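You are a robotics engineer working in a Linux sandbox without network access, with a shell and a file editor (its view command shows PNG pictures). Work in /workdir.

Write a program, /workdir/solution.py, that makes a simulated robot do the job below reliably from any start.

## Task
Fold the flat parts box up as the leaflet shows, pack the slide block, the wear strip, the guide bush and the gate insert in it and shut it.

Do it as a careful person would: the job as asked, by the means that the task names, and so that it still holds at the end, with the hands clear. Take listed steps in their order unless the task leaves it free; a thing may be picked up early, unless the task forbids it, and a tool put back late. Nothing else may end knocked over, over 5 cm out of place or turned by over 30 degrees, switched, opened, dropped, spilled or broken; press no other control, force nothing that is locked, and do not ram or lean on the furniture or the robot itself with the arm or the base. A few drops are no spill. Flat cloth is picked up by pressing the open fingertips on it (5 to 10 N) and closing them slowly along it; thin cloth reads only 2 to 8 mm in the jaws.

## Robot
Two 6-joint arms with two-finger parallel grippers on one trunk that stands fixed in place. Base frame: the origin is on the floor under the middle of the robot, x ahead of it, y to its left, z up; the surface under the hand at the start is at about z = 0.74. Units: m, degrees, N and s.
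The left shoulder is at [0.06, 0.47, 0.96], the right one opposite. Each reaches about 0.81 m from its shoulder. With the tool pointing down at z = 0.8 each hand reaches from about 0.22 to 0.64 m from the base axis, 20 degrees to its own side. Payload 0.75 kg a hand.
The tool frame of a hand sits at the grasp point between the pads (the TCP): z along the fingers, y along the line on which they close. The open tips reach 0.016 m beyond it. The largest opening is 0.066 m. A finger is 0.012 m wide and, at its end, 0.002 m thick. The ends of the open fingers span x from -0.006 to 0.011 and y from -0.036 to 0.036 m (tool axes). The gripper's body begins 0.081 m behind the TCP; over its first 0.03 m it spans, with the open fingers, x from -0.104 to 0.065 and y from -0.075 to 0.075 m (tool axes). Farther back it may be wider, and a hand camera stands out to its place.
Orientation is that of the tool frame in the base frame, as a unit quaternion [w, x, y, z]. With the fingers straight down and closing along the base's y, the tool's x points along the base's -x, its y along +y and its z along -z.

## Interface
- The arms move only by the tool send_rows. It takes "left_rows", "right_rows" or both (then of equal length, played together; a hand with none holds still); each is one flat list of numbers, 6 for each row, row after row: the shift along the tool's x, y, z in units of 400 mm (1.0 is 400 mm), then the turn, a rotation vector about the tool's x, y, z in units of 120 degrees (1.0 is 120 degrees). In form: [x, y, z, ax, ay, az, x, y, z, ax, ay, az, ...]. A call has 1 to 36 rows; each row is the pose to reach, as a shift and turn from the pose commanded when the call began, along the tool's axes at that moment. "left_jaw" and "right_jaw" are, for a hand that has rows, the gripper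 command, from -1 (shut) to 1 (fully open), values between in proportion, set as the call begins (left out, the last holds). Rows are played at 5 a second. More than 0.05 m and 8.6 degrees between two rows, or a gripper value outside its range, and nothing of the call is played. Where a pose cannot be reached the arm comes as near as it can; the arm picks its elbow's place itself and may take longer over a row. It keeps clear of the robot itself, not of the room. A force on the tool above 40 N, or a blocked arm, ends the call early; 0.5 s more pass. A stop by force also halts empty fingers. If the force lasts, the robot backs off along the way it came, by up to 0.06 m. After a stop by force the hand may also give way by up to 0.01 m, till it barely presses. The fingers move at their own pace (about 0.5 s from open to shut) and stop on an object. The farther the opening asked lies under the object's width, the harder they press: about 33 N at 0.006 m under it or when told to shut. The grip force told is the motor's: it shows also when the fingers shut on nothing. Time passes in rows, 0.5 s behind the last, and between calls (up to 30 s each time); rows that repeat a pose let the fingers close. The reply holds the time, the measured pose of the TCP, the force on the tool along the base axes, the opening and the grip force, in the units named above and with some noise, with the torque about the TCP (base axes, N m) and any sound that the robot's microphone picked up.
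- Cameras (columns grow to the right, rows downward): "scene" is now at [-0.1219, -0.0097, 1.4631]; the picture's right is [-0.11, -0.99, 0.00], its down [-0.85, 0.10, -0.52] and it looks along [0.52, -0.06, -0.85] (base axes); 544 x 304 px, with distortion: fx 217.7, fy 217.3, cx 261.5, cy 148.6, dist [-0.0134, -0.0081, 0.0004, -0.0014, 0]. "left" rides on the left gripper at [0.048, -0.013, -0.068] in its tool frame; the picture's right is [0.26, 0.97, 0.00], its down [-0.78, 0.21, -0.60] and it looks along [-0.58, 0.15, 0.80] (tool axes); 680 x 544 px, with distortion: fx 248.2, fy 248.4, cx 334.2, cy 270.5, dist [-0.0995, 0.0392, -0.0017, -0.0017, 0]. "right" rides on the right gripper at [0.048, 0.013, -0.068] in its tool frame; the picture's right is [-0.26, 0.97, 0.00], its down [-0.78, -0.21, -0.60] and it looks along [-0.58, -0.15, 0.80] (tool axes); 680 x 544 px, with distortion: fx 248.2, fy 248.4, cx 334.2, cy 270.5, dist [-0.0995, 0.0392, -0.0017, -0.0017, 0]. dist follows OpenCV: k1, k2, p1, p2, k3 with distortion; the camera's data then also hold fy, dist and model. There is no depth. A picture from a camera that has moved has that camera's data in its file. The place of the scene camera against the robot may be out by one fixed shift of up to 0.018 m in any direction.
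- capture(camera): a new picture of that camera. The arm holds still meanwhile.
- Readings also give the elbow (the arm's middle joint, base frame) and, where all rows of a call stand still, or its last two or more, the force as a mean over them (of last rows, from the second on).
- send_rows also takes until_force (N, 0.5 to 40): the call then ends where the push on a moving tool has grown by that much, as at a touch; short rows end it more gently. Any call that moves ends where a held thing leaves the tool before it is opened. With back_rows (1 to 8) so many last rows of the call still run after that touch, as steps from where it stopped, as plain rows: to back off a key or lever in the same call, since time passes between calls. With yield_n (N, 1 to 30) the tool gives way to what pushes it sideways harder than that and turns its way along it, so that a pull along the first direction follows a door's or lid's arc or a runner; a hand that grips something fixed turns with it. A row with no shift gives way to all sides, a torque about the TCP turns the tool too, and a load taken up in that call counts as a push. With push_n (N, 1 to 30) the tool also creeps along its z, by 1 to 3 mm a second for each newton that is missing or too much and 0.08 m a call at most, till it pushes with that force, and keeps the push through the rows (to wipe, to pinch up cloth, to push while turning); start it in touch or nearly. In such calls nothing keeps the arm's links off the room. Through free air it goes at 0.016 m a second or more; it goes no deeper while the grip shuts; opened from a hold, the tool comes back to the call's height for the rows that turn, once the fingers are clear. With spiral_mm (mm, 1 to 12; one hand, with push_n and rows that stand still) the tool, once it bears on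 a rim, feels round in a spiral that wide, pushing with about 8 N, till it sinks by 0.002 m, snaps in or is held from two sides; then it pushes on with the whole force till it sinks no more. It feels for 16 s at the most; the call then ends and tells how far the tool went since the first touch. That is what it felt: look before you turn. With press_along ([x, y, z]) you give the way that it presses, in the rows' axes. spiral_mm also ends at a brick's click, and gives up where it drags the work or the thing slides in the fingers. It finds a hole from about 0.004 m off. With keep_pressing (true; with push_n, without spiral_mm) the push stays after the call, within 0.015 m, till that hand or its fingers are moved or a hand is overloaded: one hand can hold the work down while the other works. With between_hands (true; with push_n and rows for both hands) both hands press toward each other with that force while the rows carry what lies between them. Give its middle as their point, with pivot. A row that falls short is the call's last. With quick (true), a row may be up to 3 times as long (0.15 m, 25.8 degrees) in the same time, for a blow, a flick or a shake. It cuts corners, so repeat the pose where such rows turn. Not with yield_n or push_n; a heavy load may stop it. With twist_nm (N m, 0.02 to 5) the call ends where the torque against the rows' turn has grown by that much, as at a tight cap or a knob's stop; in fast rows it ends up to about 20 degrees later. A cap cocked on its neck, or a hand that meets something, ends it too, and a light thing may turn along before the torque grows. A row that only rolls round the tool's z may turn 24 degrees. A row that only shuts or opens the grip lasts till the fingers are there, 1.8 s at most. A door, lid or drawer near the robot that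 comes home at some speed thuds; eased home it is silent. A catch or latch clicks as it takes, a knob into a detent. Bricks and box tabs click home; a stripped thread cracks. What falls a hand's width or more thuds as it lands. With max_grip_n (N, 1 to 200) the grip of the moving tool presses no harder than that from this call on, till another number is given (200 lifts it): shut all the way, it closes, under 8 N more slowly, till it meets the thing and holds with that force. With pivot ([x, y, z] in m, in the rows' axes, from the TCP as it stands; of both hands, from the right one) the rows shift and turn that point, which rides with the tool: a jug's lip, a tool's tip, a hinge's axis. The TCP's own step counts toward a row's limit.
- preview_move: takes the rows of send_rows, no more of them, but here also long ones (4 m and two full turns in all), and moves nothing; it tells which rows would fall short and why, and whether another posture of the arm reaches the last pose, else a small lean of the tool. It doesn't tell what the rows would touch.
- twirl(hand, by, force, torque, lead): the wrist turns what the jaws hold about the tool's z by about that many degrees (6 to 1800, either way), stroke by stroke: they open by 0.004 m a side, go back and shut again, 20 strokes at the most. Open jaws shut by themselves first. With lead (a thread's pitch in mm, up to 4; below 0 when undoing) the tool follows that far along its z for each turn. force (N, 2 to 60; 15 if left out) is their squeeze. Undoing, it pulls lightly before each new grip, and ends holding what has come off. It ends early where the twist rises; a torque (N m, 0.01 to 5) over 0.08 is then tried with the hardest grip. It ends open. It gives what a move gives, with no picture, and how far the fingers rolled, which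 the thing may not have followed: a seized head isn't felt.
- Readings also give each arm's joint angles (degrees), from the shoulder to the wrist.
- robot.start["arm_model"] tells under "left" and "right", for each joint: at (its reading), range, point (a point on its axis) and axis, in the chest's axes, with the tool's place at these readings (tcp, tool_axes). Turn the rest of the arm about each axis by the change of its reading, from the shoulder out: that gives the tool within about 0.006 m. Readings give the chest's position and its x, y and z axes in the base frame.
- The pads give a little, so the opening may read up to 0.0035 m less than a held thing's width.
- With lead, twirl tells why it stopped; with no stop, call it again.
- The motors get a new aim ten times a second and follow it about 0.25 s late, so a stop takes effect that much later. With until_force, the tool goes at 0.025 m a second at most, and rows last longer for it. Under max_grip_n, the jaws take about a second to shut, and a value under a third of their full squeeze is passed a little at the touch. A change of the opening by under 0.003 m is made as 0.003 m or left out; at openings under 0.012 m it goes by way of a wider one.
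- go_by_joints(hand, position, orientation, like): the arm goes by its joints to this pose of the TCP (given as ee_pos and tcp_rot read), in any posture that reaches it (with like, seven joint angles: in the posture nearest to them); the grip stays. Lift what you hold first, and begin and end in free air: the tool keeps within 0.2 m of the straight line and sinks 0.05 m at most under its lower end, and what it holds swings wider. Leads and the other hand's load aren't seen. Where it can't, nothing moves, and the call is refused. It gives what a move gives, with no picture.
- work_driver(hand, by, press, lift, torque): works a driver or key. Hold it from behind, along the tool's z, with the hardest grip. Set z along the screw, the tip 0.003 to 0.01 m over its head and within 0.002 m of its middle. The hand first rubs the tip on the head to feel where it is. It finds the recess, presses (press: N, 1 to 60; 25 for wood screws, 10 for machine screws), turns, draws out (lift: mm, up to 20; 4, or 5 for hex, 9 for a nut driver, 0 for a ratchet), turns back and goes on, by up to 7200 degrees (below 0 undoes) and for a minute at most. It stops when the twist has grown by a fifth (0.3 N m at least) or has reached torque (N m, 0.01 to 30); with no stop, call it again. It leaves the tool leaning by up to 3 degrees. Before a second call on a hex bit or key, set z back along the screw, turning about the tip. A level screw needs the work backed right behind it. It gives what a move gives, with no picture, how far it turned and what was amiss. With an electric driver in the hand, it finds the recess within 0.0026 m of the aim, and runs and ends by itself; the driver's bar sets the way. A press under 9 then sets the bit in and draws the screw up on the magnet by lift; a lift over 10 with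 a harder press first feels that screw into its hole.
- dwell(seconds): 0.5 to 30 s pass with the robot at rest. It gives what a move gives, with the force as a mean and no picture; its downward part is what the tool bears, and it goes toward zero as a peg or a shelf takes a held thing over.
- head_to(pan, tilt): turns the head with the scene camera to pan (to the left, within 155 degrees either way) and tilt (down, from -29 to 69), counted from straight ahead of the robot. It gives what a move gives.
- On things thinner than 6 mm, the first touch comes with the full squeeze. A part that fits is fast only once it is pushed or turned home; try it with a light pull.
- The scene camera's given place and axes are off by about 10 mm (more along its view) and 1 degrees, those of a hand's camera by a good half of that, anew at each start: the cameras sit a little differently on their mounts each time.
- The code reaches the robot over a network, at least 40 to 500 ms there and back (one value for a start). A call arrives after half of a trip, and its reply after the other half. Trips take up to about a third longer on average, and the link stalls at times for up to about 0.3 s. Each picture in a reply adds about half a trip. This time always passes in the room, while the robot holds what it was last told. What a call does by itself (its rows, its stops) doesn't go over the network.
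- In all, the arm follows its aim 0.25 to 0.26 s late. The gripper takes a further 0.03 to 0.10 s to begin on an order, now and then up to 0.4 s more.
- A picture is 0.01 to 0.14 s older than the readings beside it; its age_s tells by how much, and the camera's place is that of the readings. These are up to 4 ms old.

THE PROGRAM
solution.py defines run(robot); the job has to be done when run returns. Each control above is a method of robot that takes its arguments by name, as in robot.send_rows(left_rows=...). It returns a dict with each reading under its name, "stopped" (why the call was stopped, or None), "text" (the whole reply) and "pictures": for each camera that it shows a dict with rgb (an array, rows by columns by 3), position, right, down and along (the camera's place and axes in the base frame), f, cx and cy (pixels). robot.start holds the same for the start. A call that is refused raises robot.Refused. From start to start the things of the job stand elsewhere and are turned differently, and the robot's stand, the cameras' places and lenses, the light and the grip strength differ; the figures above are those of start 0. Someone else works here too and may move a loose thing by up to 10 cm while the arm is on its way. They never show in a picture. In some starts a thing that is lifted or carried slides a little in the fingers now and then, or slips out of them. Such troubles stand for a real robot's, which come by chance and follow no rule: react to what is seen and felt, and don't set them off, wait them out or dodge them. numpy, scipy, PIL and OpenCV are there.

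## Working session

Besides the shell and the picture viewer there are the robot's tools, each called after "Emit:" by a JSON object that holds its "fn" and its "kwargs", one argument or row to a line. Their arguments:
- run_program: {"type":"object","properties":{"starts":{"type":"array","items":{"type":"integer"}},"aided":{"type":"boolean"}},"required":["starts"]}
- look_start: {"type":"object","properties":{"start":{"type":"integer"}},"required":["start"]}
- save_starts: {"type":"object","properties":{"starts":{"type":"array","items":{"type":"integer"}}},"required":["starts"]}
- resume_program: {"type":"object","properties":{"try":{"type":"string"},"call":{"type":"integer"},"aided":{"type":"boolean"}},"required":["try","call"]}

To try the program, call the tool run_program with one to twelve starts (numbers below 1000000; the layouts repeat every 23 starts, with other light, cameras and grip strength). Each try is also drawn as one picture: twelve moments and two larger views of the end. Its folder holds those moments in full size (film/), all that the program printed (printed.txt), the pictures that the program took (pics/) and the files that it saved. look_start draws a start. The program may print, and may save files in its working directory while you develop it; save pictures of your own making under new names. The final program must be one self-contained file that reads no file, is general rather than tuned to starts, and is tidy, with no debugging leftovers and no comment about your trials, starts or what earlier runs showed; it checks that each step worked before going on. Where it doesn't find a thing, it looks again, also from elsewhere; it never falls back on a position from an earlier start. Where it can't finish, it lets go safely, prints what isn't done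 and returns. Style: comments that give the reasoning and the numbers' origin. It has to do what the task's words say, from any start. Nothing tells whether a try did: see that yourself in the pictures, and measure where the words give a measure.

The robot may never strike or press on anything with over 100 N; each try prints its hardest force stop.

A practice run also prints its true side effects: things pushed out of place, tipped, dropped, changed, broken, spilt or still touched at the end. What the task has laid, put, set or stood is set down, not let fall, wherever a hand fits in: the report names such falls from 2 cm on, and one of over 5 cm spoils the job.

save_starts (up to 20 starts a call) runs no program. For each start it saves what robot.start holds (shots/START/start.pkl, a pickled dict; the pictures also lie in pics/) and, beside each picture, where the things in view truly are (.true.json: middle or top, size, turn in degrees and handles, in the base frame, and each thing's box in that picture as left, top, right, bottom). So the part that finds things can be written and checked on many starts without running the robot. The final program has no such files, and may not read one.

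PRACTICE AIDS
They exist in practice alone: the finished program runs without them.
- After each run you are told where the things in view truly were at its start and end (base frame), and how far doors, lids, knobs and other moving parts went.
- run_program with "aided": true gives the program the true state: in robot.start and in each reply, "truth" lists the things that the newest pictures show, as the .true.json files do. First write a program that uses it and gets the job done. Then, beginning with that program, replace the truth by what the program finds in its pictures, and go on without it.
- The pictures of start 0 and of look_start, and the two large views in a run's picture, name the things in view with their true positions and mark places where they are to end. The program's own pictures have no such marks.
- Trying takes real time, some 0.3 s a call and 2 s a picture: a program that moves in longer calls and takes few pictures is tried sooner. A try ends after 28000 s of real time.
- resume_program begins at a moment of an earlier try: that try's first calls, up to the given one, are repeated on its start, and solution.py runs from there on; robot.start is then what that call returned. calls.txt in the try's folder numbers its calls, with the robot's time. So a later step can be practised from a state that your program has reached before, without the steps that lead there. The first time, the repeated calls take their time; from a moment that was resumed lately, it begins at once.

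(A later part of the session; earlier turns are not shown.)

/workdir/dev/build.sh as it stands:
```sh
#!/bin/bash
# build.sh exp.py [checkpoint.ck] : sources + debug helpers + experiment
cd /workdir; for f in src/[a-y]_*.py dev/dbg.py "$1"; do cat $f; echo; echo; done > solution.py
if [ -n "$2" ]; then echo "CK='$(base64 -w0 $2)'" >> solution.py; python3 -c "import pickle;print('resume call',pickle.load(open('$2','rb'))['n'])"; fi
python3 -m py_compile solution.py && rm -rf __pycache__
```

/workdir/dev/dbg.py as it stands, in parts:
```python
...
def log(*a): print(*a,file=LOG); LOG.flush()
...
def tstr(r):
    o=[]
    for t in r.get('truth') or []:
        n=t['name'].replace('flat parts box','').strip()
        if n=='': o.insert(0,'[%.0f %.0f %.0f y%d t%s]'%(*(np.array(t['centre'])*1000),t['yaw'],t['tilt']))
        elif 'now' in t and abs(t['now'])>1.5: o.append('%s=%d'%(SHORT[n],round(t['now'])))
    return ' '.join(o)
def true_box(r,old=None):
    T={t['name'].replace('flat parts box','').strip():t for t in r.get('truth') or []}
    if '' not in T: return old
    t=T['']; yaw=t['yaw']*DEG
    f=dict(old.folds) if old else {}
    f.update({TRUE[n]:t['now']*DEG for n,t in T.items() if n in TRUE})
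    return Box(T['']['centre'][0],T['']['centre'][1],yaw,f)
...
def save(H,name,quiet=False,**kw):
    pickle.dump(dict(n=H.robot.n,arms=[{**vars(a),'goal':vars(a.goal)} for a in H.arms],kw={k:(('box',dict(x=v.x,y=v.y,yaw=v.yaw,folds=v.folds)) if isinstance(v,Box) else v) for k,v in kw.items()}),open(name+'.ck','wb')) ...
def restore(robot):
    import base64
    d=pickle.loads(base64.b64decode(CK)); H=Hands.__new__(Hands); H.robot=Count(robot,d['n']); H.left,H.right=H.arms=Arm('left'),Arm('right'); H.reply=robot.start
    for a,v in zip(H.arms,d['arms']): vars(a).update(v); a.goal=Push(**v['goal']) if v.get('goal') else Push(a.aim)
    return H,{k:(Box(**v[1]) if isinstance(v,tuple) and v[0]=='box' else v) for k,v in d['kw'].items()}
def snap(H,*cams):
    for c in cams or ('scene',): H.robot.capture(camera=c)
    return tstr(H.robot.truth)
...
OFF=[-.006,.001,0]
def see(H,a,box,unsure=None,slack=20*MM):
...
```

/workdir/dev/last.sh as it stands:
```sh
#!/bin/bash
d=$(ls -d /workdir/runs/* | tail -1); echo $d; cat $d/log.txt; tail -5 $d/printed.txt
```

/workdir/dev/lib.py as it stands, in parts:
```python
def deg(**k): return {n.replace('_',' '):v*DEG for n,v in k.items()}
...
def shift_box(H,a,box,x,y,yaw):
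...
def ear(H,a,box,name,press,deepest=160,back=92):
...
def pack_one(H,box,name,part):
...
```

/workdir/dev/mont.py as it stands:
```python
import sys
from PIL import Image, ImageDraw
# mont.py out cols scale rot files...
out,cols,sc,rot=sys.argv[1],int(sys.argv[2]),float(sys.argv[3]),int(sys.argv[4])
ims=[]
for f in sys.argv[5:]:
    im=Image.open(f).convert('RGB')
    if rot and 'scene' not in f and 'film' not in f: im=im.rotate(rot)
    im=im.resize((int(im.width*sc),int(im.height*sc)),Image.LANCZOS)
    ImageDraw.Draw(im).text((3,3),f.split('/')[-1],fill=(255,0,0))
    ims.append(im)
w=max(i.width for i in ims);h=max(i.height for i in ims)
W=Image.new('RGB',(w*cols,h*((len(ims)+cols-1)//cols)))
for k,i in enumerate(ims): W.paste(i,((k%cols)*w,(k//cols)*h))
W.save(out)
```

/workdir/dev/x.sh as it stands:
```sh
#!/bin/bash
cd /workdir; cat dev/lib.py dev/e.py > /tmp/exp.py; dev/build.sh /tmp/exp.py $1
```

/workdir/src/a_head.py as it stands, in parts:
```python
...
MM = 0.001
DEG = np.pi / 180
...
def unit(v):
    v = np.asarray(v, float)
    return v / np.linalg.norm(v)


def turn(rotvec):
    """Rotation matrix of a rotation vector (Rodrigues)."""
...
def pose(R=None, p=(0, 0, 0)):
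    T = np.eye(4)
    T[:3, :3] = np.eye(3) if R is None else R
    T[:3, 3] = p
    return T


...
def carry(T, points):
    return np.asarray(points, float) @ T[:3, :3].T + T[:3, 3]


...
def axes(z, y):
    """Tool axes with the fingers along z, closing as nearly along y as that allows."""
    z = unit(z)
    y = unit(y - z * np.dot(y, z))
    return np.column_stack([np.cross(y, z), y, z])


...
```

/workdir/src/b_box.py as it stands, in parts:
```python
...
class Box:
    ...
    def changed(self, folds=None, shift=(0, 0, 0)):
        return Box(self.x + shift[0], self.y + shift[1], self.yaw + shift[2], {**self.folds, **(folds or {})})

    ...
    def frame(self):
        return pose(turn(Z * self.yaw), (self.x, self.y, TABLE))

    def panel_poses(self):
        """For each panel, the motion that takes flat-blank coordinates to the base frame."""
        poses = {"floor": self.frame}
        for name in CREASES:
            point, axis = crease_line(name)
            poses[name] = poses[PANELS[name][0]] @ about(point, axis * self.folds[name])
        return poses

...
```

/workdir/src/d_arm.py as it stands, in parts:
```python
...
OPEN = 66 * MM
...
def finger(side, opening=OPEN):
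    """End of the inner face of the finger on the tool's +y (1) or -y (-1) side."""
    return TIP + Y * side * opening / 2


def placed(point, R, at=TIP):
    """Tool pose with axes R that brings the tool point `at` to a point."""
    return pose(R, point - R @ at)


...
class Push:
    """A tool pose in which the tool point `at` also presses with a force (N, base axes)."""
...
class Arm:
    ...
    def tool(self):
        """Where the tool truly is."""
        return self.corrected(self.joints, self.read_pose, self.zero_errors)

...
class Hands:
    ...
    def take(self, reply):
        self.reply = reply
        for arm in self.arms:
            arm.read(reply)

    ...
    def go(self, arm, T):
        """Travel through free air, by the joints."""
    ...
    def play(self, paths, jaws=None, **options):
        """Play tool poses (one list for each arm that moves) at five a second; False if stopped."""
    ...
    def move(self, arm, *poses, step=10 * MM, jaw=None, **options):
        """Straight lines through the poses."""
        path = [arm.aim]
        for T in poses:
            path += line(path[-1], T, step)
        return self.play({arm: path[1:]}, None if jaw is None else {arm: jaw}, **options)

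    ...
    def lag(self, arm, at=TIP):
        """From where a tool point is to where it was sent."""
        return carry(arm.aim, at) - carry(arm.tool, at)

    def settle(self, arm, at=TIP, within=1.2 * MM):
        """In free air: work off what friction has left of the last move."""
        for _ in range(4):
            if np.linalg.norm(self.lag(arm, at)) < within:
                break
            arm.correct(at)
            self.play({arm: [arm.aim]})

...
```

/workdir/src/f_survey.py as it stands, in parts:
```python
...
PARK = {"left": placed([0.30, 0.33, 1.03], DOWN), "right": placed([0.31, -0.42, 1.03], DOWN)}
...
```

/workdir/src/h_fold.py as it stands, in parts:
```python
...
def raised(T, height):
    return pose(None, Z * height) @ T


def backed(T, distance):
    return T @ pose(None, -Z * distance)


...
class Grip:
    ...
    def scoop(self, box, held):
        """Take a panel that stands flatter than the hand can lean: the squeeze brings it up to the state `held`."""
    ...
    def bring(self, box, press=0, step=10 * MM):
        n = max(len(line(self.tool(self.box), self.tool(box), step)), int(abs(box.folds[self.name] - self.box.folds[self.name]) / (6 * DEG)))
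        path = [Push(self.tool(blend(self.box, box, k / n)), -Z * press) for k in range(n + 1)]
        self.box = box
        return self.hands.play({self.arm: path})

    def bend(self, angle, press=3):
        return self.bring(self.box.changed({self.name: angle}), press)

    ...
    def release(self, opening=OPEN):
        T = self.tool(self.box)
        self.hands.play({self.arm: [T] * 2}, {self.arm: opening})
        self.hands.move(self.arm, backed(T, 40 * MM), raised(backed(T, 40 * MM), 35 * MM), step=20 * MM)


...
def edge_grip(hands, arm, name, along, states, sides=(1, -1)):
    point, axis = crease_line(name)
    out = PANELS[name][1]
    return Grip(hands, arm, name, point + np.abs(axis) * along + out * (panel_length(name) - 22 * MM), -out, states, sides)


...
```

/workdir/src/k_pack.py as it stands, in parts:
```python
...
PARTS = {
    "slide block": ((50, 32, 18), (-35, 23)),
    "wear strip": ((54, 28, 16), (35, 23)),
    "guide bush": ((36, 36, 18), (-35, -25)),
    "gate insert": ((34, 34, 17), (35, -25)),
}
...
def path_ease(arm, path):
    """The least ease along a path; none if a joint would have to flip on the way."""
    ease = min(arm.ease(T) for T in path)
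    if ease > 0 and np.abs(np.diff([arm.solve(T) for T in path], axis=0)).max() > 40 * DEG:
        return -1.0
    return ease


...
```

```bash
cd /workdir; dev/last.sh | cut -c1-250 | head -90
```

```text
/workdir/runs/065_start0
right back ear ease 34.02247719591968
seen [339.3 -75.9 y-163.9] RS=90 LS=90 FW=90 WT=82 IW=97 RBE=62 LBE=82 RFE=90 LFE=90 FLAP=96 RW=91 LW=96 fit 0.77 | true [347 -77 741 y-164 t0] RBE=62 RS=91 RW=91 LBE=82 WT=82 IW=97 FW=90 LS=89
  ck 635
   grip width 1.8 [0.1 0.3 4.1] [-0.   1.2  0.2]
[337 -71 742 y-158 t0] RBE=158 RS=91 IW=97 WT=82 FW=90 LBE=82 RW=91 LS=89 [4.8 7.2 1.3] [-1.1  0.7  0.4]
seen [329.3 -70.7 y-158.4] RS=91 LS=90 FW=90 WT=81 IW=96 RBE=87 LBE=82 RFE=90 LFE=90 FLAP=96 RW=90 LW=97 fit 0.89 | true [337 -71 741 y-159 t0] RBE=87 RS=91 LBE=82 RW=91 WT=82 IW=97 FW=90 LS=89
  ck 648
shift by right side 30.580845884782565
seen [328.9 -70.5 y-158.5] RS=91 LS=90 FW=90 WT=81 IW=96 RBE=87 LBE=82 RFE=90 LFE=90 FLAP=96 RW=90 LW=97 fit 0.70 | true [337 -71 741 y-159 t0] RS=91 RBE=87 WT=82 IW=97 FW=90 LBE=82 LS=89 RW=91
  CHEAT [329.0 -70.5 y-158.5] RS=91 LS=89 FW=90 WT=81 IW=97 RBE=87 LBE=82 RFE=90 LFE=90 FLAP=96 RW=91 LW=97 fit 0.71
  ck 651
   grip width 1.8 [0.5 1.8 5.5] [-0.1 -0.5  0.2]
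seen [330.7 -99.4 y-157.9] RS=90 LS=90 FW=90 WT=81 IW=96 RBE=87 LBE=81 RFE=90 LFE=90 FLAP=96 RW=91 LW=97 fit 0.75 | true [339 -101 742 y-158 t0] RS=91 RBE=87 WT=82 IW=97 FW=90 LBE=82 LS=89 RW=91
  CHEAT [330.7 -99.4 y-157.9] RS=90 LS=89 FW=90 WT=81 IW=96 RBE=87 LBE=82 RFE=90 LFE=90 FLAP=96 RW=91 LW=97 fit 0.74
  ck 663
slide block ease 7 room 8 w 32 lean 22 camera up False
  width 31.8 [-0.9  2.1 -1.2] [ 3.  -2.8 -1.4]
  carried 31.8 True [-0.6 -0.9 -0.5] [  5.5 -10.6  -3.9] [339 -101 742 y-158 t0] LBE=82 LS=89 WT=82 IW=97 FW=90 RBE=87 RS=91 LW=96
  down [-0.   1.7 -2.7] [-9.3 15.7  3.7]
   [('slide block', array([-36. ,  23.9,  12. ]), 0), ('wear strip', array([-176.9, -222.2,   20. ]), 0), ('guide bush', array([-118.6, -158.4,   21. ]), 0), ('gate insert', array([-244.5, -160.2,   20. ]), 0)]
wear strip ease 9 room 9 w 28 lean 22 camera up False
  width 27.3 [ 0.4 -0.   0.6] [-0.8  0.9  5.2]
  carried 27.3 True [0.  0.6 0.6] [-5.7 14.8  0.5] [339 -101 741 y-158 t0] RBE=87 RS=91 WT=82 IW=97 FW=90 LBE=82 LS=89 RW=91
  down [-0.4  0.5 -4.1] [-6.3 13.4  2.7]
   [('slide block', array([-36. ,  23.9,  12. ]), 0), ('wear strip', array([32.6, 25.2, 11. ]), 0), ('guide bush', array([-118.6, -158.4,   21. ]), 0), ('gate insert', array([-244.5, -160.2,   20. ]), 0)]
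guide bush ease 12 room 8 w 36 lean 12 camera up False
  width 35.3 [-0.1 -0.6  1. ] [ 1.3 -0.8  4.4]
  carried 35.3 True [ 0.1 -0.3 -0.9] [ 0.6 -2.7 -3.4] [339 -101 741 y-158 t0] WT=82 IW=97 FW=90 LS=89 LBE=82 RS=91 RBE=87 LW=96
  down [-0.4  0.9 -1.4] [ 1.8 -3.8  6.2]
   [('slide block', array([-36. ,  23.9,  12. ]), 0), ('wear strip', array([32.6, 25.2, 11. ]), 0), ('guide bush', array([-36.4, -22.3,  12. ]), 0), ('gate insert', array([-244.5, -160.2,   20. ]), 0)]
gate insert ease 13 room 8 w 34 lean 12 camera up False
  width 33.9 [ 0.3 -0.2  1.1] [ 0.3 -0.2  5.1]
  carried 33.9 True [-1.3  1.4 -2.5] [-2.9  4.1 -4.6] [339 -101 741 y-158 t0] WT=82 IW=97 RS=91 FW=90 RBE=87 LS=89 LBE=82 RW=91
  down [ 1.  -1.4 -1.1] [-3.6 11.   5.4]
   [('slide block', array([-36. ,  23.9,  12. ]), 0), ('wear strip', array([32.6, 25.2, 11. ]), 0), ('guide bush', array([-36.4, -22.3,  12. ]), 0), ('gate insert', array([ 33.8, -24.9,  11. ]), 0)]
CHECKPOINT packed 742 t=1079
```

```bash
cd /workdir; cat >> dev/lib.py <<'E'
def lid_state(box,back,lid): return box.changed(deg(back=back,lid=lid))
def corner(box,back,lid,delta,w,side,off=0,inset=20,f=0):
    P=lid_state(box,back,lid).panel_poses()['lid']
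    R=box.frame[:3,:3]@turn(X*(back+lid-90-delta)*DEG)@axes(-Z,side*Y); at=finger(side,w*MM)
    return Push(placed(carry(P,np.array([0,253.2-inset,-off])*MM),R,at),P[:3,2]*f,at)
def lift_lid(H,box):
    a=H.right
    S=[lid_state(box,*s) for s in ((0,0),(30,22),(57,43))]
    g=edge_grip(H,a,'flap',0,S); log('flap ease',g.ease/DEG)
    H.go(a,raised(g.tool(box),.07)); box=see(H,a,box)
    g.take(box,44*MM); g.bring(lid_state(box,30,22),0,15*MM); g.bring(lid_state(box,57,43),0,15*MM); log(snap(H,'right'),H.lag(a)/MM)
    g.bring(lid_state(box,27,19),0,15*MM); g.release(44*MM)
    return g.box
E
cat > dev/e.py <<'E'
def run(robot):
    H,kw=restore(robot); box=kw['box']; a=H.right; l=H.left
    box=lift_lid(H,box)
    box=see(H,a,box,{'back':(10*DEG,40*DEG),'lid':(5*DEG,35*DEG)})
    save(H,'lifted',box=box)
    b0,l0=box.folds['back']/DEG,box.folds['lid']/DEG
    keys=[(b0,l0,8),(55,35,25),(80,45,38),(89,51,45)]
    def path(keys,w,side,f=0):
        o=[]
        for p,q in zip(keys,keys[1:]):
            n=int(abs(q[0]+q[1]-p[0]-p[1])/3.5+abs(q[2]-p[2])/8)+1
            o+=[corner(box,*(np.array(p)+(np.array(q)-p)*(k+1)/n),w,side,f=f) for k in range(n)]
        return o
    side=max((1,-1),key=lambda s:path_ease(a,[p.T for p in path(keys+[(90,80,45),(90,90,90)],66,s)])); log('side',side,path_ease(a,[p.T for p in path(keys+[(90,80,45),(90,90,90)],66,side)])/DEG)
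    T=corner(box,*keys[0],66,side,off=9).T
    H.go(a,raised(backed(T,.05),.05)); H.move(a,backed(T,.04),jaw=OPEN); H.settle(a); H.move(a,T); log(snap(H,'right'))
    for k in range(3):
        H.play({a:path(keys[k:k+2],66,side,1)}); log(keys[k+1],snap(H,'right'),H.lag(a)/MM,a.force)
    for w in (54,42,32): H.play({a:[corner(box,*keys[-1],w,side,f=1)]},{a:w*MM})
    log('32',snap(H,'right','scene'),H.lag(a)/MM,a.width)
    save(H,'corner',box=box,side=side)
    H.play({a:[corner(box,*keys[-1],26,side,f=1)]*2},{a:25*MM}); log('25',snap(H,'right'),H.lag(a)/MM,a.width,H.reply['right_grasp_force'])
    w=a.width/MM; last=keys[-1]
    for k in ((90,62,45),(90,72,45),(90,80,45),(90,82,70),(90,84,95),(90,91,92)):
        H.play({a:path([last,k],w,side,2)}); last=k; log(k,snap(H,'right'),H.lag(a)/MM,a.force)
    H.play({a:[corner(box,*last,w,side,f=f) for f in (5,8,8)]}); log(snap(H,'right'),H.lag(a)/MM,a.force)
    H.move(a,raised(a.aim,.03),step=4*MM); H.move(a,raised(a.aim,.1)); log(snap(H,'right')); H.robot.dwell(seconds=5); log(snap(H,'right'))
    save(H,'shut',box=box)
E
dev/x.sh runs/065_start0/packed.ck
```

```text
resume call 742
```

Emit:
{"fn": "resume_program", "kwargs": {
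  "try": "065_start0",
  "call": 742,
  "aided": true
}}

```text
start 0: the program ran to its end; ended at 1153 s after 52 calls; force stops 0; side effects: none; picture: runs/066_start0/film.png
truly, at the start (base frame, m): flat parts box middle [0.352, -0.146, 0.741], turned -98.0 degrees; slide block middle [0.473, 0.059, 0.761], turned 160.0 degrees; flat parts box inside top [0.354, -0.146, 0.743], turned -98.0 degrees; wear strip middle [0.417, 0.172, 0.76], turned 160.0 degrees; guide bush middle [0.387, 0.091, 0.761], turned 160.0 degrees; gate insert middle [0.503, 0.14, 0.76], turned 160.0 degrees; flat parts box right side middle [0.336, -0.261, 0.741], turned to 0.0 degrees (shut 90.0, open 0.0); flat parts box back wall middle [0.448, -0.159, 0.741], turned to -0.0 degrees (shut 90.0, open 0.0); flat parts box right back ear middle [0.431, -0.274, 0.741], turned to 0.0 degrees (shut 90.0, open 0.0); flat parts box front wall middle [0.257, -0.132, 0.741], turned to -0.0 degrees (shut 90.0, open 0.0); flat parts box right front ear middle [0.239, -0.247, 0.741], turned to -0.0 degrees (shut 90.0, open 0.0); grey kit board middle [0.449, 0.123, 0.746], turned 160.0 degrees; flat parts box wall top middle [0.23, -0.128, 0.741], turned to -0.0 degrees (shut 90.0, open 0.0); flat parts box left side middle [0.369, -0.031, 0.741], turned to 0.0 degrees (shut 90.0, open 0.0); flat parts box lid middle [0.538, -0.172, 0.741], turned to 0.0 degrees (shut 90.0, open 0.0); flat parts box right lid wing middle [0.526, -0.277, 0.741], turned to 0.0 degrees (shut 90.0, open 0.0)
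truly, at the end (base frame, m): flat parts box middle [0.34, -0.098, 0.741], turned -158.0 degrees; slide block middle [0.38, -0.107, 0.752], turned 112.0 degrees; flat parts box inside top [0.34, -0.099, 0.743], turned -158.0 degrees; wear strip middle [0.317, -0.134, 0.751], turned 112.0 degrees; guide bush middle [0.363, -0.063, 0.752], turned -158.0 degrees; gate insert middle [0.297, -0.088, 0.751], turned 112.0 degrees; flat parts box lid flap middle [0.363, -0.156, 0.905], turned to 95.0 degrees (shut 90.0, open 0.0); flat parts box wall top middle [0.314, -0.034, 0.791], turned to 81.6 degrees (shut 90.0, open 0.0); flat parts box lid middle [0.374, -0.184, 0.844], turned to 49.9 degrees (shut 90.0, open 0.0); flat parts box inner wall middle [0.316, -0.038, 0.767], turned to 97.5 degrees (shut 90.0, open 0.0); flat parts box front wall middle [0.313, -0.031, 0.766], turned to 89.5 degrees (shut 90.0, open 0.0); flat parts box left lid wing middle [0.446, -0.135, 0.844], turned to 95.5 degrees (shut 90.0, open 0.0); flat parts box right lid wing middle [0.287, -0.199, 0.844], turned to 90.7 degrees (shut 90.0, open 0.0); flat parts box left side middle [0.425, -0.064, 0.766], turned to 89.1 degrees (shut 90.0, open 0.0); flat parts box right side middle [0.255, -0.132, 0.766], turned to 91.0 degrees (shut 90.0, open 0.0); flat parts box left back ear middle [0.426, -0.139, 0.766], turned to 86.2 degrees (shut 90.0, open 0.0)
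truly, parts that move: flat parts box right side turns from 90 (shut) to 0 (open) degrees: 0 at the start, 0 to 91.4 on the way, 91 at the end; flat parts box back wall turns from 90 (shut) to 0 (open) degrees: -0 at the start, -0.2 to 90.6 on the way, 86.4 at the end; flat parts box right back ear turns from 90 (shut) to 0 (open) degrees: 0 at the start, 0 to 158 on the way, 88.5 at the end; flat parts box front wall turns from 90 (shut) to 0 (open) degrees: -0 at the start, -0 to 89.5 on the way, 89.5 at the end; flat parts box right front ear turns from 90 (shut) to 0 (open) degrees: -0 at the start, -0 to 89.6 on the way, 89.6 at the end; flat parts box wall top turns from 90 (shut) to 0 (open) degrees: -0 at the start, -0 to 81.8 on the way, 81.6 at the end; flat parts box left side turns from 90 (shut) to 0 (open) degrees: 0 at the start, 0 to 89.1 on the way, 89.1 at the end; flat parts box lid turns from 90 (shut) to 0 (open) degrees: 0 at the start, -0.1 to 89.6 on the way, 49.9 at the end
```

```bash
cd /workdir; dev/last.sh | cut -c1-250 | head -90
```

```text
/workdir/runs/066_start0
flap ease -8.273445172829385
seen [333.3 -100.9 y-157.9] RS=90 LS=90 FW=90 WT=81 IW=96 RBE=87 LBE=81 RFE=90 LFE=90 FLAP=96 RW=91 LW=96 fit 0.85 | true [339 -101 741 y-158 t0] FLAP=95 LW=96 RW=91 LBE=82 RBE=87 LS=89 RS=91 WT=82
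  ck 745
   grip width 1.8 [0.5 0.4 3.5] [ 0.4 -0.5  0. ]
   STOP right hand out of reach, approached as far as the arm can: row 9 (row 9: joint 5 at its end (1 is at the shoulder); short by 0.016 m and 6.0 degrees) / stops so far: 2, the hardest at 48 N
[340 -98 741 y-158 t0] FLAP=105 LID=17 LW=96 RW=91 BW=63 LBE=87 LS=89 RS=91 WT=82 IW=97 [0. 0. 0.]
   STOP right hand out of reach, approached as far as the arm can: row 1 (row 1: joint 5 at its end (1 is at the shoulder); short by 0.018 m and 5.0 degrees) / stops so far: 2, the hardest at 48 N
seen [344.7 -112.8 y-161.4] RS=90 LS=90 BW=29 FW=90 WT=81 IW=96 RBE=87 LBE=81 RFE=90 LFE=90 LID=35 FLAP=96 RW=91 LW=96 fit 0.05 | true [340 -98 741 y-158 t0] FLAP=95 LID=2 LW=96 RW=91 BW=18 LBE=83 LS=89 RS=91 WT=82 IW=97
  CHEAT [333.7 -98.4 y-157.9] RS=91 LS=89 BW=18 FW=90 WT=82 IW=97 RBE=87 LBE=83 RFE=90 LFE=90 LID=2 FLAP=96 RW=91 LW=96 fit 0.68
  ck 757
CHECKPOINT lifted 757 t=1100
side -1 6.750958421446469
[340 -98 741 y-158 t0] FLAP=95 LID=2 LW=96 RW=91 BW=18 LBE=83 LS=89 RS=91 IW=97 WT=82
(55, 35, 25) [340 -98 741 y-158 t0] FLAP=95 LID=12 LW=96 RW=91 BW=73 LBE=88 WT=82 LS=89 RS=91 IW=97 [ 2.8 -5.5 -4.3] [-3.7 -4.4 -2.1]
(80, 45, 38) [340 -98 741 y-158 t0] FLAP=95 LID=30 LW=96 RW=91 WT=82 IW=97 FW=90 BW=90 LS=89 RS=91 [ 2.3 -0.6 -1.5] [ -6.8 -10.8  -1. ]
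(89, 51, 45) [340 -98 741 y-158 t0] FLAP=95 LID=49 WT=82 IW=97 LW=96 FW=90 RW=91 LS=89 RS=91 BW=90 [ 2.  -0.8 -0. ] [ -6.4 -12.8   0. ]
32 [340 -98 741 y-158 t0] FLAP=95 LID=50 WT=82 LW=96 RW=91 IW=97 FW=90 LS=89 RS=91 BW=90 [ 5.  -3.8 -0.5] 0.0318
CHECKPOINT corner 773 t=1125
25 [340 -98 741 y-158 t0] FLAP=95 LID=50 WT=82 LW=96 RW=91 IW=97 FW=90 LS=89 RS=91 BW=90 [ 5.5 -4.4 -0.4] 0.0252 0.3
(90, 62, 45) [340 -98 741 y-158 t0] FLAP=95 WT=82 LID=63 IW=97 FW=90 LW=96 RW=91 LS=89 RS=91 BW=90 [ 5.5 -4.5  1.8] [ -5.8 -13.3   1. ]
(90, 72, 45) [340 -98 741 y-158 t0] FLAP=95 WT=82 LID=71 IW=98 FW=90 LW=96 RW=91 LS=89 RS=91 BW=90 [ 5.  -3.4 -1.3] [ -6.2 -13.9   5. ]
(90, 80, 45) [340 -98 741 y-158 t0] FLAP=95 WT=82 IW=97 FW=90 LID=71 LW=96 RW=91 LS=89 RS=91 BW=91 [  3.4  -1.  -14.9] [-10.1 -18.3  21. ]
   STOP stops so far: 2, the hardest at 48 N / stopped in row 2 (right hand): the held thing left the tool; the commanded pose is now the measured one
(90, 82, 70) [340 -98 741 y-158 t0] FLAP=96 WT=82 IW=97 FW=90 LID=81 LW=96 RW=91 RS=91 LS=89 BW=89 [0. 0. 0.] [ -5.2 -14.1   1.8]
(90, 84, 95) [340 -98 741 y-158 t0] FLAP=95 WT=82 IW=98 LID=82 FW=90 LW=96 RW=91 LS=89 RS=91 BW=90 [-0.9 -4.5 -5.4] [ 8.  10.9 -3.4]
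(90, 91, 92) [340 -98 741 y-158 t0] WT=82 FLAP=95 IW=98 FW=90 LID=88 LW=96 LS=89 RW=91 RS=91 BW=90 [-0.8 -4.2 -7.1] [-5.9 -8.6  1.7]
[340 -98 741 y-158 t0] WT=82 FLAP=95 IW=98 FW=90 LID=90 LW=96 LS=89 RW=91 RS=91 BW=90 [ 0.3 -3.3 -3. ] [0.3 0.5 3.8]
[340 -98 741 y-158 t0] FLAP=95 WT=82 IW=98 LID=50 FW=90 LW=96 RW=91 LS=89 RS=91 LBE=86
[340 -98 741 y-158 t0] FLAP=95 WT=82 LID=50 IW=98 FW=90 LW=96 RW=91 LS=89 RS=91 LBE=86
CHECKPOINT shut 794 t=1147
```

```bash
cd /workdir; cat >> dev/lib.py <<'E'
def lpath(box,keys,w,side,f=0,**k):
    o=[]
    for p,q in zip(keys,keys[1:]):
        n=int(abs(q[0]+q[1]-p[0]-p[1])/3.5+abs(q[2]-p[2])/8)+1
        o+=[corner(box,*(np.array(p)+(np.array(q)-p)*(i+1)/n),w,side,f=f,**k) for i in range(n)]
    return o
E
cat > dev/e.py <<'E'
def run(robot):
    H,kw=restore(robot); box=kw['box']; a=H.right; l=H.left; side=kw['side']; last=(89,51,45)
    H.play({a:[corner(box,*last,24,side,f=1)]*6},{a:0},max_grip_n=3); log('sq',snap(H,'right','scene'),H.lag(a)/MM,a.width,H.reply['right_grasp_force'])
    for k in ((90,62,45),(90,72,45),(90,80,45),(90,82,70),(90,84,95),(90,91,92)):
        H.play({a:lpath(box,[last,k],a.width/MM,side,2)},{a:a.width+.003} if k[2]==70 else None); last=k; log(k,snap(H,'right'),H.lag(a)/MM,a.force,a.width,H.reply['right_grasp_force'])
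    for t,f in ((92,8),(94,12),(96,18)):
        H.play({a:[corner(box,90,t,92,a.width/MM,side,f=f)]*3}); log(snap(H,'right'),H.lag(a)/MM,a.force,[(x['name'][15:],x['now']) for x in H.robot.truth['truth'] if x['name'].endswith(('lid','flap','back wall'))])
    H.play({a:[corner(box,90,t,92,a.width/MM,side,f=f) for t,f in ((94,12),(92,6),(90,0))]})
    H.move(a,raised(a.aim,.03),step=2*MM); H.move(a,raised(a.aim,.1)); log(snap(H,'right'))
E
dev/x.sh runs/066_start0/corner.ck
```

```text
resume call 773
```

Emit:
{"fn": "resume_program", "kwargs": {
  "try": "066_start0",
  "call": 773,
  "aided": true
}}

```text
start 0: the program ran to its end; ended at 1154 s after 25 calls; force stops 0; side effects: none; picture: runs/067_start0/film.png
truly, at the start (base frame, m): flat parts box middle [0.352, -0.146, 0.741], turned -98.0 degrees; slide block middle [0.473, 0.059, 0.761], turned 160.0 degrees; flat parts box inside top [0.354, -0.146, 0.743], turned -98.0 degrees; wear strip middle [0.417, 0.172, 0.76], turned 160.0 degrees; guide bush middle [0.387, 0.091, 0.761], turned 160.0 degrees; gate insert middle [0.503, 0.14, 0.76], turned 160.0 degrees; flat parts box right side middle [0.336, -0.261, 0.741], turned to 0.0 degrees (shut 90.0, open 0.0); flat parts box back wall middle [0.448, -0.159, 0.741], turned to -0.0 degrees (shut 90.0, open 0.0); flat parts box right back ear middle [0.431, -0.274, 0.741], turned to 0.0 degrees (shut 90.0, open 0.0); flat parts box front wall middle [0.257, -0.132, 0.741], turned to -0.0 degrees (shut 90.0, open 0.0); flat parts box right front ear middle [0.239, -0.247, 0.741], turned to -0.0 degrees (shut 90.0, open 0.0); grey kit board middle [0.449, 0.123, 0.746], turned 160.0 degrees; flat parts box wall top middle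 [0.23, -0.128, 0.741], turned to -0.0 degrees (shut 90.0, open 0.0); flat parts box left side middle [0.369, -0.031, 0.741], turned to 0.0 degrees (shut 90.0, open 0.0); flat parts box lid middle [0.538, -0.172, 0.741], turned to 0.0 degrees (shut 90.0, open 0.0); flat parts box right lid wing middle [0.526, -0.277, 0.741], turned to 0.0 degrees (shut 90.0, open 0.0)
truly, at the end (base frame, m): flat parts box middle [0.339, -0.099, 0.741], turned -158.0 degrees; slide block middle [0.38, -0.108, 0.752], turned 112.0 degrees; flat parts box inside top [0.34, -0.101, 0.743], turned -158.0 degrees; wear strip middle [0.317, -0.135, 0.751], turned 112.0 degrees; guide bush middle [0.363, -0.064, 0.752], turned -158.0 degrees; gate insert middle [0.296, -0.089, 0.751], turned 112.0 degrees; flat parts box lid flap middle [0.357, -0.144, 0.9], turned to 94.9 degrees (shut 90.0, open 0.0); flat parts box wall top middle [0.313, -0.036, 0.791], turned to 81.6 degrees (shut 90.0, open 0.0); flat parts box lid middle [0.371, -0.178, 0.843], turned to 55.1 degrees (shut 90.0, open 0.0); flat parts box left lid wing middle [0.443, -0.128, 0.841], turned to 95.4 degrees (shut 90.0, open 0.0); flat parts box inner wall middle [0.315, -0.039, 0.767], turned to 97.5 degrees (shut 90.0, open 0.0); flat parts box front wall middle [0.312, -0.032, 0.766], turned to 89.5 degrees (shut 90.0, open 0.0); flat parts box right lid wing middle [0.284, -0.193, 0.841], turned to 90.7 degrees (shut 90.0, open 0.0); flat parts box left side middle [0.424, -0.064, 0.766], turned to 89.7 degrees (shut 90.0, open 0.0); flat parts box right side middle [0.255, -0.133, 0.766], turned to 91.0 degrees (shut 90.0, open 0.0); flat parts box left back ear middle [0.425, -0.139, 0.766], turned to 86.8 degrees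 (shut 90.0, open 0.0)
truly, parts that move: flat parts box right side turns from 90 (shut) to 0 (open) degrees: 0 at the start, 0 to 91.2 on the way, 91 at the end; flat parts box back wall turns from 90 (shut) to 0 (open) degrees: -0 at the start, -0 to 90.5 on the way, 86.1 at the end; flat parts box right back ear turns from 90 (shut) to 0 (open) degrees: 0 at the start, 0 to 88.9 on the way, 87.9 at the end; flat parts box front wall turns from 90 (shut) to 0 (open) degrees: -0 at the start, -0 to 89.5 on the way, 89.5 at the end; flat parts box right front ear turns from 90 (shut) to 0 (open) degrees: -0 at the start, -0 to -0 on the way, -0 at the end; flat parts box wall top turns from 90 (shut) to 0 (open) degrees: -0 at the start, -0 to 81.7 on the way, 81.6 at the end; flat parts box left side turns from 90 (shut) to 0 (open) degrees: 0 at the start, 0 to 89.7 on the way, 89.7 at the end; flat parts box lid turns from 90 (shut) to 0 (open) degrees: 0 at the start, 0 to 94.8 on the way, 55.1 at the end
```

```bash
cd /workdir; dev/last.sh | cut -c1-250 | head -90; d=$(ls -d runs/* | tail -1); python3 dev/mont.py /tmp/m.png 3 0.62 0 $(ls $d/pics/*right.png | sed -n '1p;3,5p;7p;10p')
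```

```text
/workdir/runs/067_start0
sq [340 -98 741 y-158 t0] FLAP=104 LID=50 WT=82 LW=96 RW=91 IW=97 FW=90 LS=89 RS=91 BW=90 [ 4.8 -3.7 -0.4] 0.0217 2.2
(90, 62, 45) [340 -98 741 y-158 t0] FLAP=110 LID=63 WT=82 IW=98 FW=90 LW=96 RW=91 LS=89 RS=91 BW=90 [ 5.2 -5.2  1. ] [ -5.7 -13.6   1.8] 0.0178 2.3
(90, 72, 45) [340 -98 741 y-158 t0] FLAP=110 WT=82 LID=74 IW=98 FW=90 LW=96 RW=91 LS=89 RS=91 BW=89 [ 5.6 -5.2  0.2] [ -4.  -12.    3.4] 0.0178 1.8
(90, 80, 45) [340 -98 741 y-158 t0] FLAP=123 WT=82 IW=98 FW=90 LID=82 LW=96 RW=91 LS=89 RS=91 BW=90 [ 5.2 -4.2  1.3] [ -5.5 -13.8   3.4] 0.015 4.4
(90, 82, 70) [339 -99 741 y-158 t0] WT=82 FLAP=98 IW=98 FW=90 LID=85 LW=95 RW=91 LS=89 RS=91 BW=88 [ 5.7 -3.3  1.8] [ 6.4 14.3 -2.6] 0.0182 0.9
(90, 84, 95) [339 -99 741 y-158 t0] WT=82 FLAP=95 IW=98 LID=86 FW=90 LW=95 RW=91 LS=89 RS=91 BW=88 [ 2.2 -1.3  0.3] [ 7.  10.1 -4.1] 0.0178 0.1
(90, 91, 92) [339 -99 741 y-158 t0] WT=82 FLAP=95 IW=98 FW=90 LID=92 LW=95 LS=89 RW=91 RS=91 BW=88 [ 1.7 -1.  -0.5] [-5.7 -9.9  2.7] 0.0178 0.0
[339 -99 741 y-158 t0] WT=82 IW=98 FLAP=95 FW=90 LID=95 LW=95 LS=90 RW=91 RS=91 BW=88 [2.  0.9 2.3] [-5.2 -8.2  4.7] [('lid flap', 95.3), ('lid', 94.8), ('back wall', 88.1)]
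[339 -99 741 y-158 t0] WT=82 IW=98 FLAP=96 FW=90 LID=95 LW=95 LS=90 RW=91 RS=91 BW=88 [ 2.1  0.7 -1.5] [-5.6 -7.4 14.3] [('lid flap', 95.5), ('lid', 94.8), ('back wall', 88.2)]
[339 -99 741 y-158 t0] WT=82 IW=98 FLAP=98 FW=90 LID=93 LW=95 LS=90 RW=91 RS=91 BW=90 [ 2.5 -1.  -5.1] [-6.8 -7.4 22.2] [('lid flap', 97.8), ('lid', 93.2), ('back wall', 90.0)]
[339 -99 741 y-158 t0] FLAP=95 WT=82 LID=55 LW=95 IW=98 FW=90 RW=91 LS=90 RS=91 LBE=87
```

View /tmp/m.png

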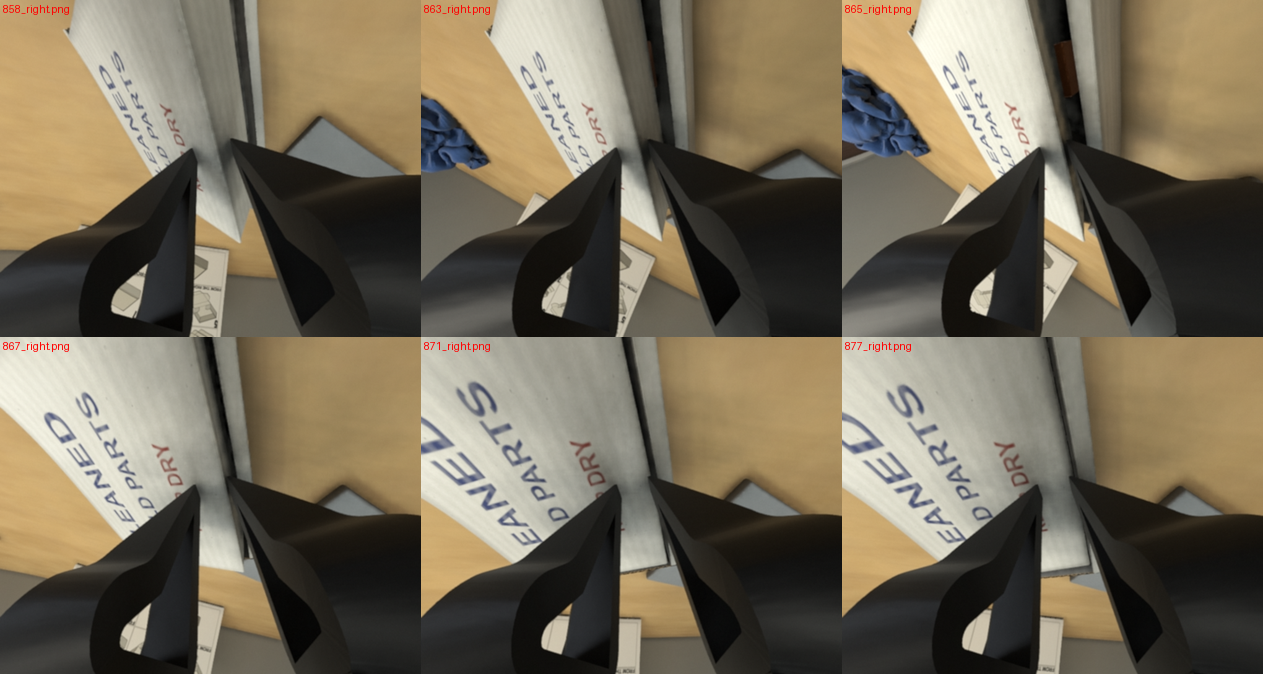

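```bash
cd /workdir
cat >> dev/lib.py <<'E'
def lift_lid(H,box):
    a=H.right
    S=[lid_state(box,*s) for s in ((0,0),(40,9),(84,14))]
    g=edge_grip(H,a,'flap',0,S); log('flap ease',g.ease/DEG)
    H.go(a,raised(backed(g.tool(box),.03),.05)); box=see(H,a,box)
    g.take(box,44*MM); g.bring(lid_state(box,40,9),0,15*MM); g.bring(lid_state(box,84,14),0,15*MM); log(snap(H,'right'),H.lag(a)/MM)
    g.bring(lid_state(box,38,0),0,15*MM); g.release(44*MM)
    return g.box
def pinch(box,back,lid,flap,side,a=32,b=24):
    P=box.changed(deg(back=back,lid=lid,flap=flap)).panel_poses()
    p=carry(P['lid'],np.array([0,253.2-a,0])*MM); q=carry(P['flap'],np.array([0,253.2+b,0])*MM)
    y=unit(p-q); w=np.linalg.norm(p-q); R=axes(np.cross(y,box.frame[:3,0]),side*y)
    return Push(placed(p,R,finger(side,w)),(0,0,0),finger(side,w)),w
E
cat > dev/e.py <<'E'
TP={'slide block':(.473,.059,.761),'wear strip':(.417,.172,.76),'guide bush':(.387,.091,.761),'gate insert':(.503,.14,.76)}
def run(robot):
    H,kw=restore(robot); box=kw['box']; a=H.right; l=H.left
    name='flap'; held=box.changed({name:box.folds[name]+27*DEG})
    g=edge_grip(H,a,name,0,[held]+[held.changed({name:t*DEG}) for t in (90,102)])
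    g.scoop(box,held); g.bend(90*DEG,2); g.bend(102*DEG); log(snap(H,'right')); g.bend(60*DEG,1); g.release(44*MM)
    box=see(H,a,g.box,{name:(40*DEG,75*DEG)})
    box=ear(H,a,box,'right back ear',6,deepest=165)
    box=shift_box(H,a,box,.33,-.11,-158)
    H.go(a,PARK['right'])
    for n in PARTS:
        pack_one(H,box,n,pose(turn(Z*160*DEG),np.array(TP[n])+[OFF[0],OFF[1],0]))
    H.go(l,PARK['left'])
    save(H,'packed',box=box)
    box=lift_lid(H,box); snap(H,'right'); t=true_box(H.robot.truth,box); box=box.changed({n:t.folds[n] for n in ('back','lid')}); log(tstr(H.robot.truth))
    save(H,'lifted',box=box)
    keys=[(box.folds['back']/DEG,box.folds['lid']/DEG,15),(75,12,30),(89,28,50),(90,55,93)]; k=dict(inset=32,off=2)
    side=max((1,-1),key=lambda s:path_ease(a,[p.T for p in lpath(box,keys+[(90,80,45),(90,90,90)],0,s,**k)]))
    T=corner(box,*keys[0],0,side,off=14,inset=32).T
    H.go(a,raised(backed(T,.06),.05)); H.move(a,backed(T,.055),jaw=0); H.settle(a); H.move(a,T); log(snap(H,'right'))
    for i in range(3):
        H.play({a:lpath(box,keys[i:i+2],0,side,**k)}); log(keys[i+1],snap(H,'right'),H.lag(a)/MM,a.force)
    for w in (15,30,45,58): H.play({a:[corner(box,*keys[-1],w,side,inset=32)]},{a:w*MM})
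    H.play({a:[corner(box,90,55,d,58,side,inset=32) for d in (87,80,73,68)]}); H.settle(a,finger(side,58*MM)); log('open',snap(H,'right'),H.lag(a)/MM)
    save(H,'corner',box=box,side=side)
    for f in (65,80,92,104):
        p,w=pinch(box,90,55,f,side); H.play({a:[p]*2},{a:w}); log(f,snap(H,'right'),H.lag(a)/MM,a.width,H.reply['right_grasp_force'])
    for t in (65,73,79):
        H.play({a:[pinch(box,90,u,104,side)[0] for u in (t-6,t-3,t)]}); log(t,snap(H,'right'),H.lag(a)/MM,a.force)
    last=(90,79,48)
    for k in ((90,80,70),(90,83,95),(90,91,92)):
        H.play({a:lpath(box,[last,k],w/MM,side,1,inset=32)}); last=k; log(k,snap(H,'right'),H.lag(a)/MM,a.force)
    H.play({a:[corner(box,*last,w/MM,side,f=f,inset=32) for f in (4,6,6)]}); log(snap(H,'right'),H.lag(a)/MM,a.force)
    H.move(a,raised(a.aim,.03),step=4*MM); H.move(a,raised(a.aim,.1)); log(snap(H,'right')); H.robot.dwell(seconds=20); log(snap(H,'right'))
    save(H,'shut',box=box)
E
dev/x.sh runs/064_start0/603.ck
```

```text
resume call 603
```

Emit:
{"fn": "resume_program", "kwargs": {
  "try": "064_start0",
  "call": 603,
  "aided": true
}}

```text
start 0: the program ran to its end; ended at 1159 s after 187 calls; force stops 2, the hardest at 48 N; side effects: none; picture: runs/068_start0/film.png
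truly, at the start (base frame, m): flat parts box middle [0.352, -0.146, 0.741], turned -98.0 degrees; slide block middle [0.473, 0.059, 0.761], turned 160.0 degrees; flat parts box inside top [0.354, -0.146, 0.743], turned -98.0 degrees; wear strip middle [0.417, 0.172, 0.76], turned 160.0 degrees; guide bush middle [0.387, 0.091, 0.761], turned 160.0 degrees; gate insert middle [0.503, 0.14, 0.76], turned 160.0 degrees; flat parts box right side middle [0.336, -0.261, 0.741], turned to 0.0 degrees (shut 90.0, open 0.0); flat parts box back wall middle [0.448, -0.159, 0.741], turned to -0.0 degrees (shut 90.0, open 0.0); flat parts box right back ear middle [0.431, -0.274, 0.741], turned to 0.0 degrees (shut 90.0, open 0.0); flat parts box front wall middle [0.257, -0.132, 0.741], turned to -0.0 degrees (shut 90.0, open 0.0); flat parts box right front ear middle [0.239, -0.247, 0.741], turned to -0.0 degrees (shut 90.0, open 0.0); grey kit board middle [0.449, 0.123, 0.746], turned 160.0 degrees; flat parts box wall top middle [0.23, -0.128, 0.741], turned to -0.0 degrees (shut 90.0, open 0.0); flat parts box left side middle [0.369, -0.031, 0.741], turned to 0.0 degrees (shut 90.0, open 0.0); flat parts box lid middle [0.538, -0.172, 0.741], turned to 0.0 degrees (shut 90.0, open 0.0); flat parts box right lid wing middle [0.526, -0.277, 0.741], turned to 0.0 degrees (shut 90.0, open 0.0)
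truly, at the end (base frame, m): flat parts box middle [0.338, -0.114, 0.741], turned -157.0 degrees; slide block middle [0.381, -0.121, 0.752], turned 113.0 degrees; flat parts box inside top [0.338, -0.116, 0.743], turned -157.0 degrees; wear strip middle [0.316, -0.15, 0.751], turned 113.0 degrees; guide bush middle [0.361, -0.078, 0.752], turned -157.0 degrees; gate insert middle [0.295, -0.104, 0.751], turned -157.0 degrees; flat parts box lid flap middle [0.362, -0.172, 0.924], turned to 32.8 degrees (shut 90.0, open 0.0); flat parts box wall top middle [0.311, -0.051, 0.791], turned to 81.3 degrees (shut 90.0, open 0.0); flat parts box lid middle [0.372, -0.197, 0.845], turned to 51.0 degrees (shut 90.0, open 0.0); flat parts box inner wall middle [0.313, -0.055, 0.767], turned to 97.8 degrees (shut 90.0, open 0.0); flat parts box front wall middle [0.31, -0.048, 0.766], turned to 89.5 degrees (shut 90.0, open 0.0); flat parts box left lid wing middle [0.444, -0.147, 0.844], turned to 94.1 degrees (shut 90.0, open 0.0); flat parts box right lid wing middle [0.285, -0.214, 0.844], turned to 90.5 degrees (shut 90.0, open 0.0); flat parts box left side middle [0.422, -0.079, 0.766], turned to 89.0 degrees (shut 90.0, open 0.0); flat parts box right side middle [0.253, -0.15, 0.766], turned to 90.2 degrees (shut 90.0, open 0.0); flat parts box left back ear middle [0.424, -0.154, 0.766], turned to 86.2 degrees (shut 90.0, open 0.0)
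truly, parts that move: flat parts box right side turns from 90 (shut) to 0 (open) degrees: 0 at the start, 0 to 91.6 on the way, 90.2 at the end; flat parts box back wall turns from 90 (shut) to 0 (open) degrees: -0 at the start, -0.5 to 90.5 on the way, 87.4 at the end; flat parts box right back ear turns from 90 (shut) to 0 (open) degrees: 0 at the start, 0 to 155.6 on the way, 90 at the end; flat parts box front wall turns from 90 (shut) to 0 (open) degrees: -0 at the start, -0 to 89.5 on the way, 89.5 at the end; flat parts box right front ear turns from 90 (shut) to 0 (open) degrees: -0 at the start, -0 to 89.6 on the way, 89.6 at the end; flat parts box wall top turns from 90 (shut) to 0 (open) degrees: -0 at the start, -0 to 82.1 on the way, 81.3 at the end; flat parts box left side turns from 90 (shut) to 0 (open) degrees: 0 at the start, 0 to 89 on the way, 89 at the end; flat parts box lid turns from 90 (shut) to 0 (open) degrees: 0 at the start, -0.5 to 87.7 on the way, 51 at the end
```

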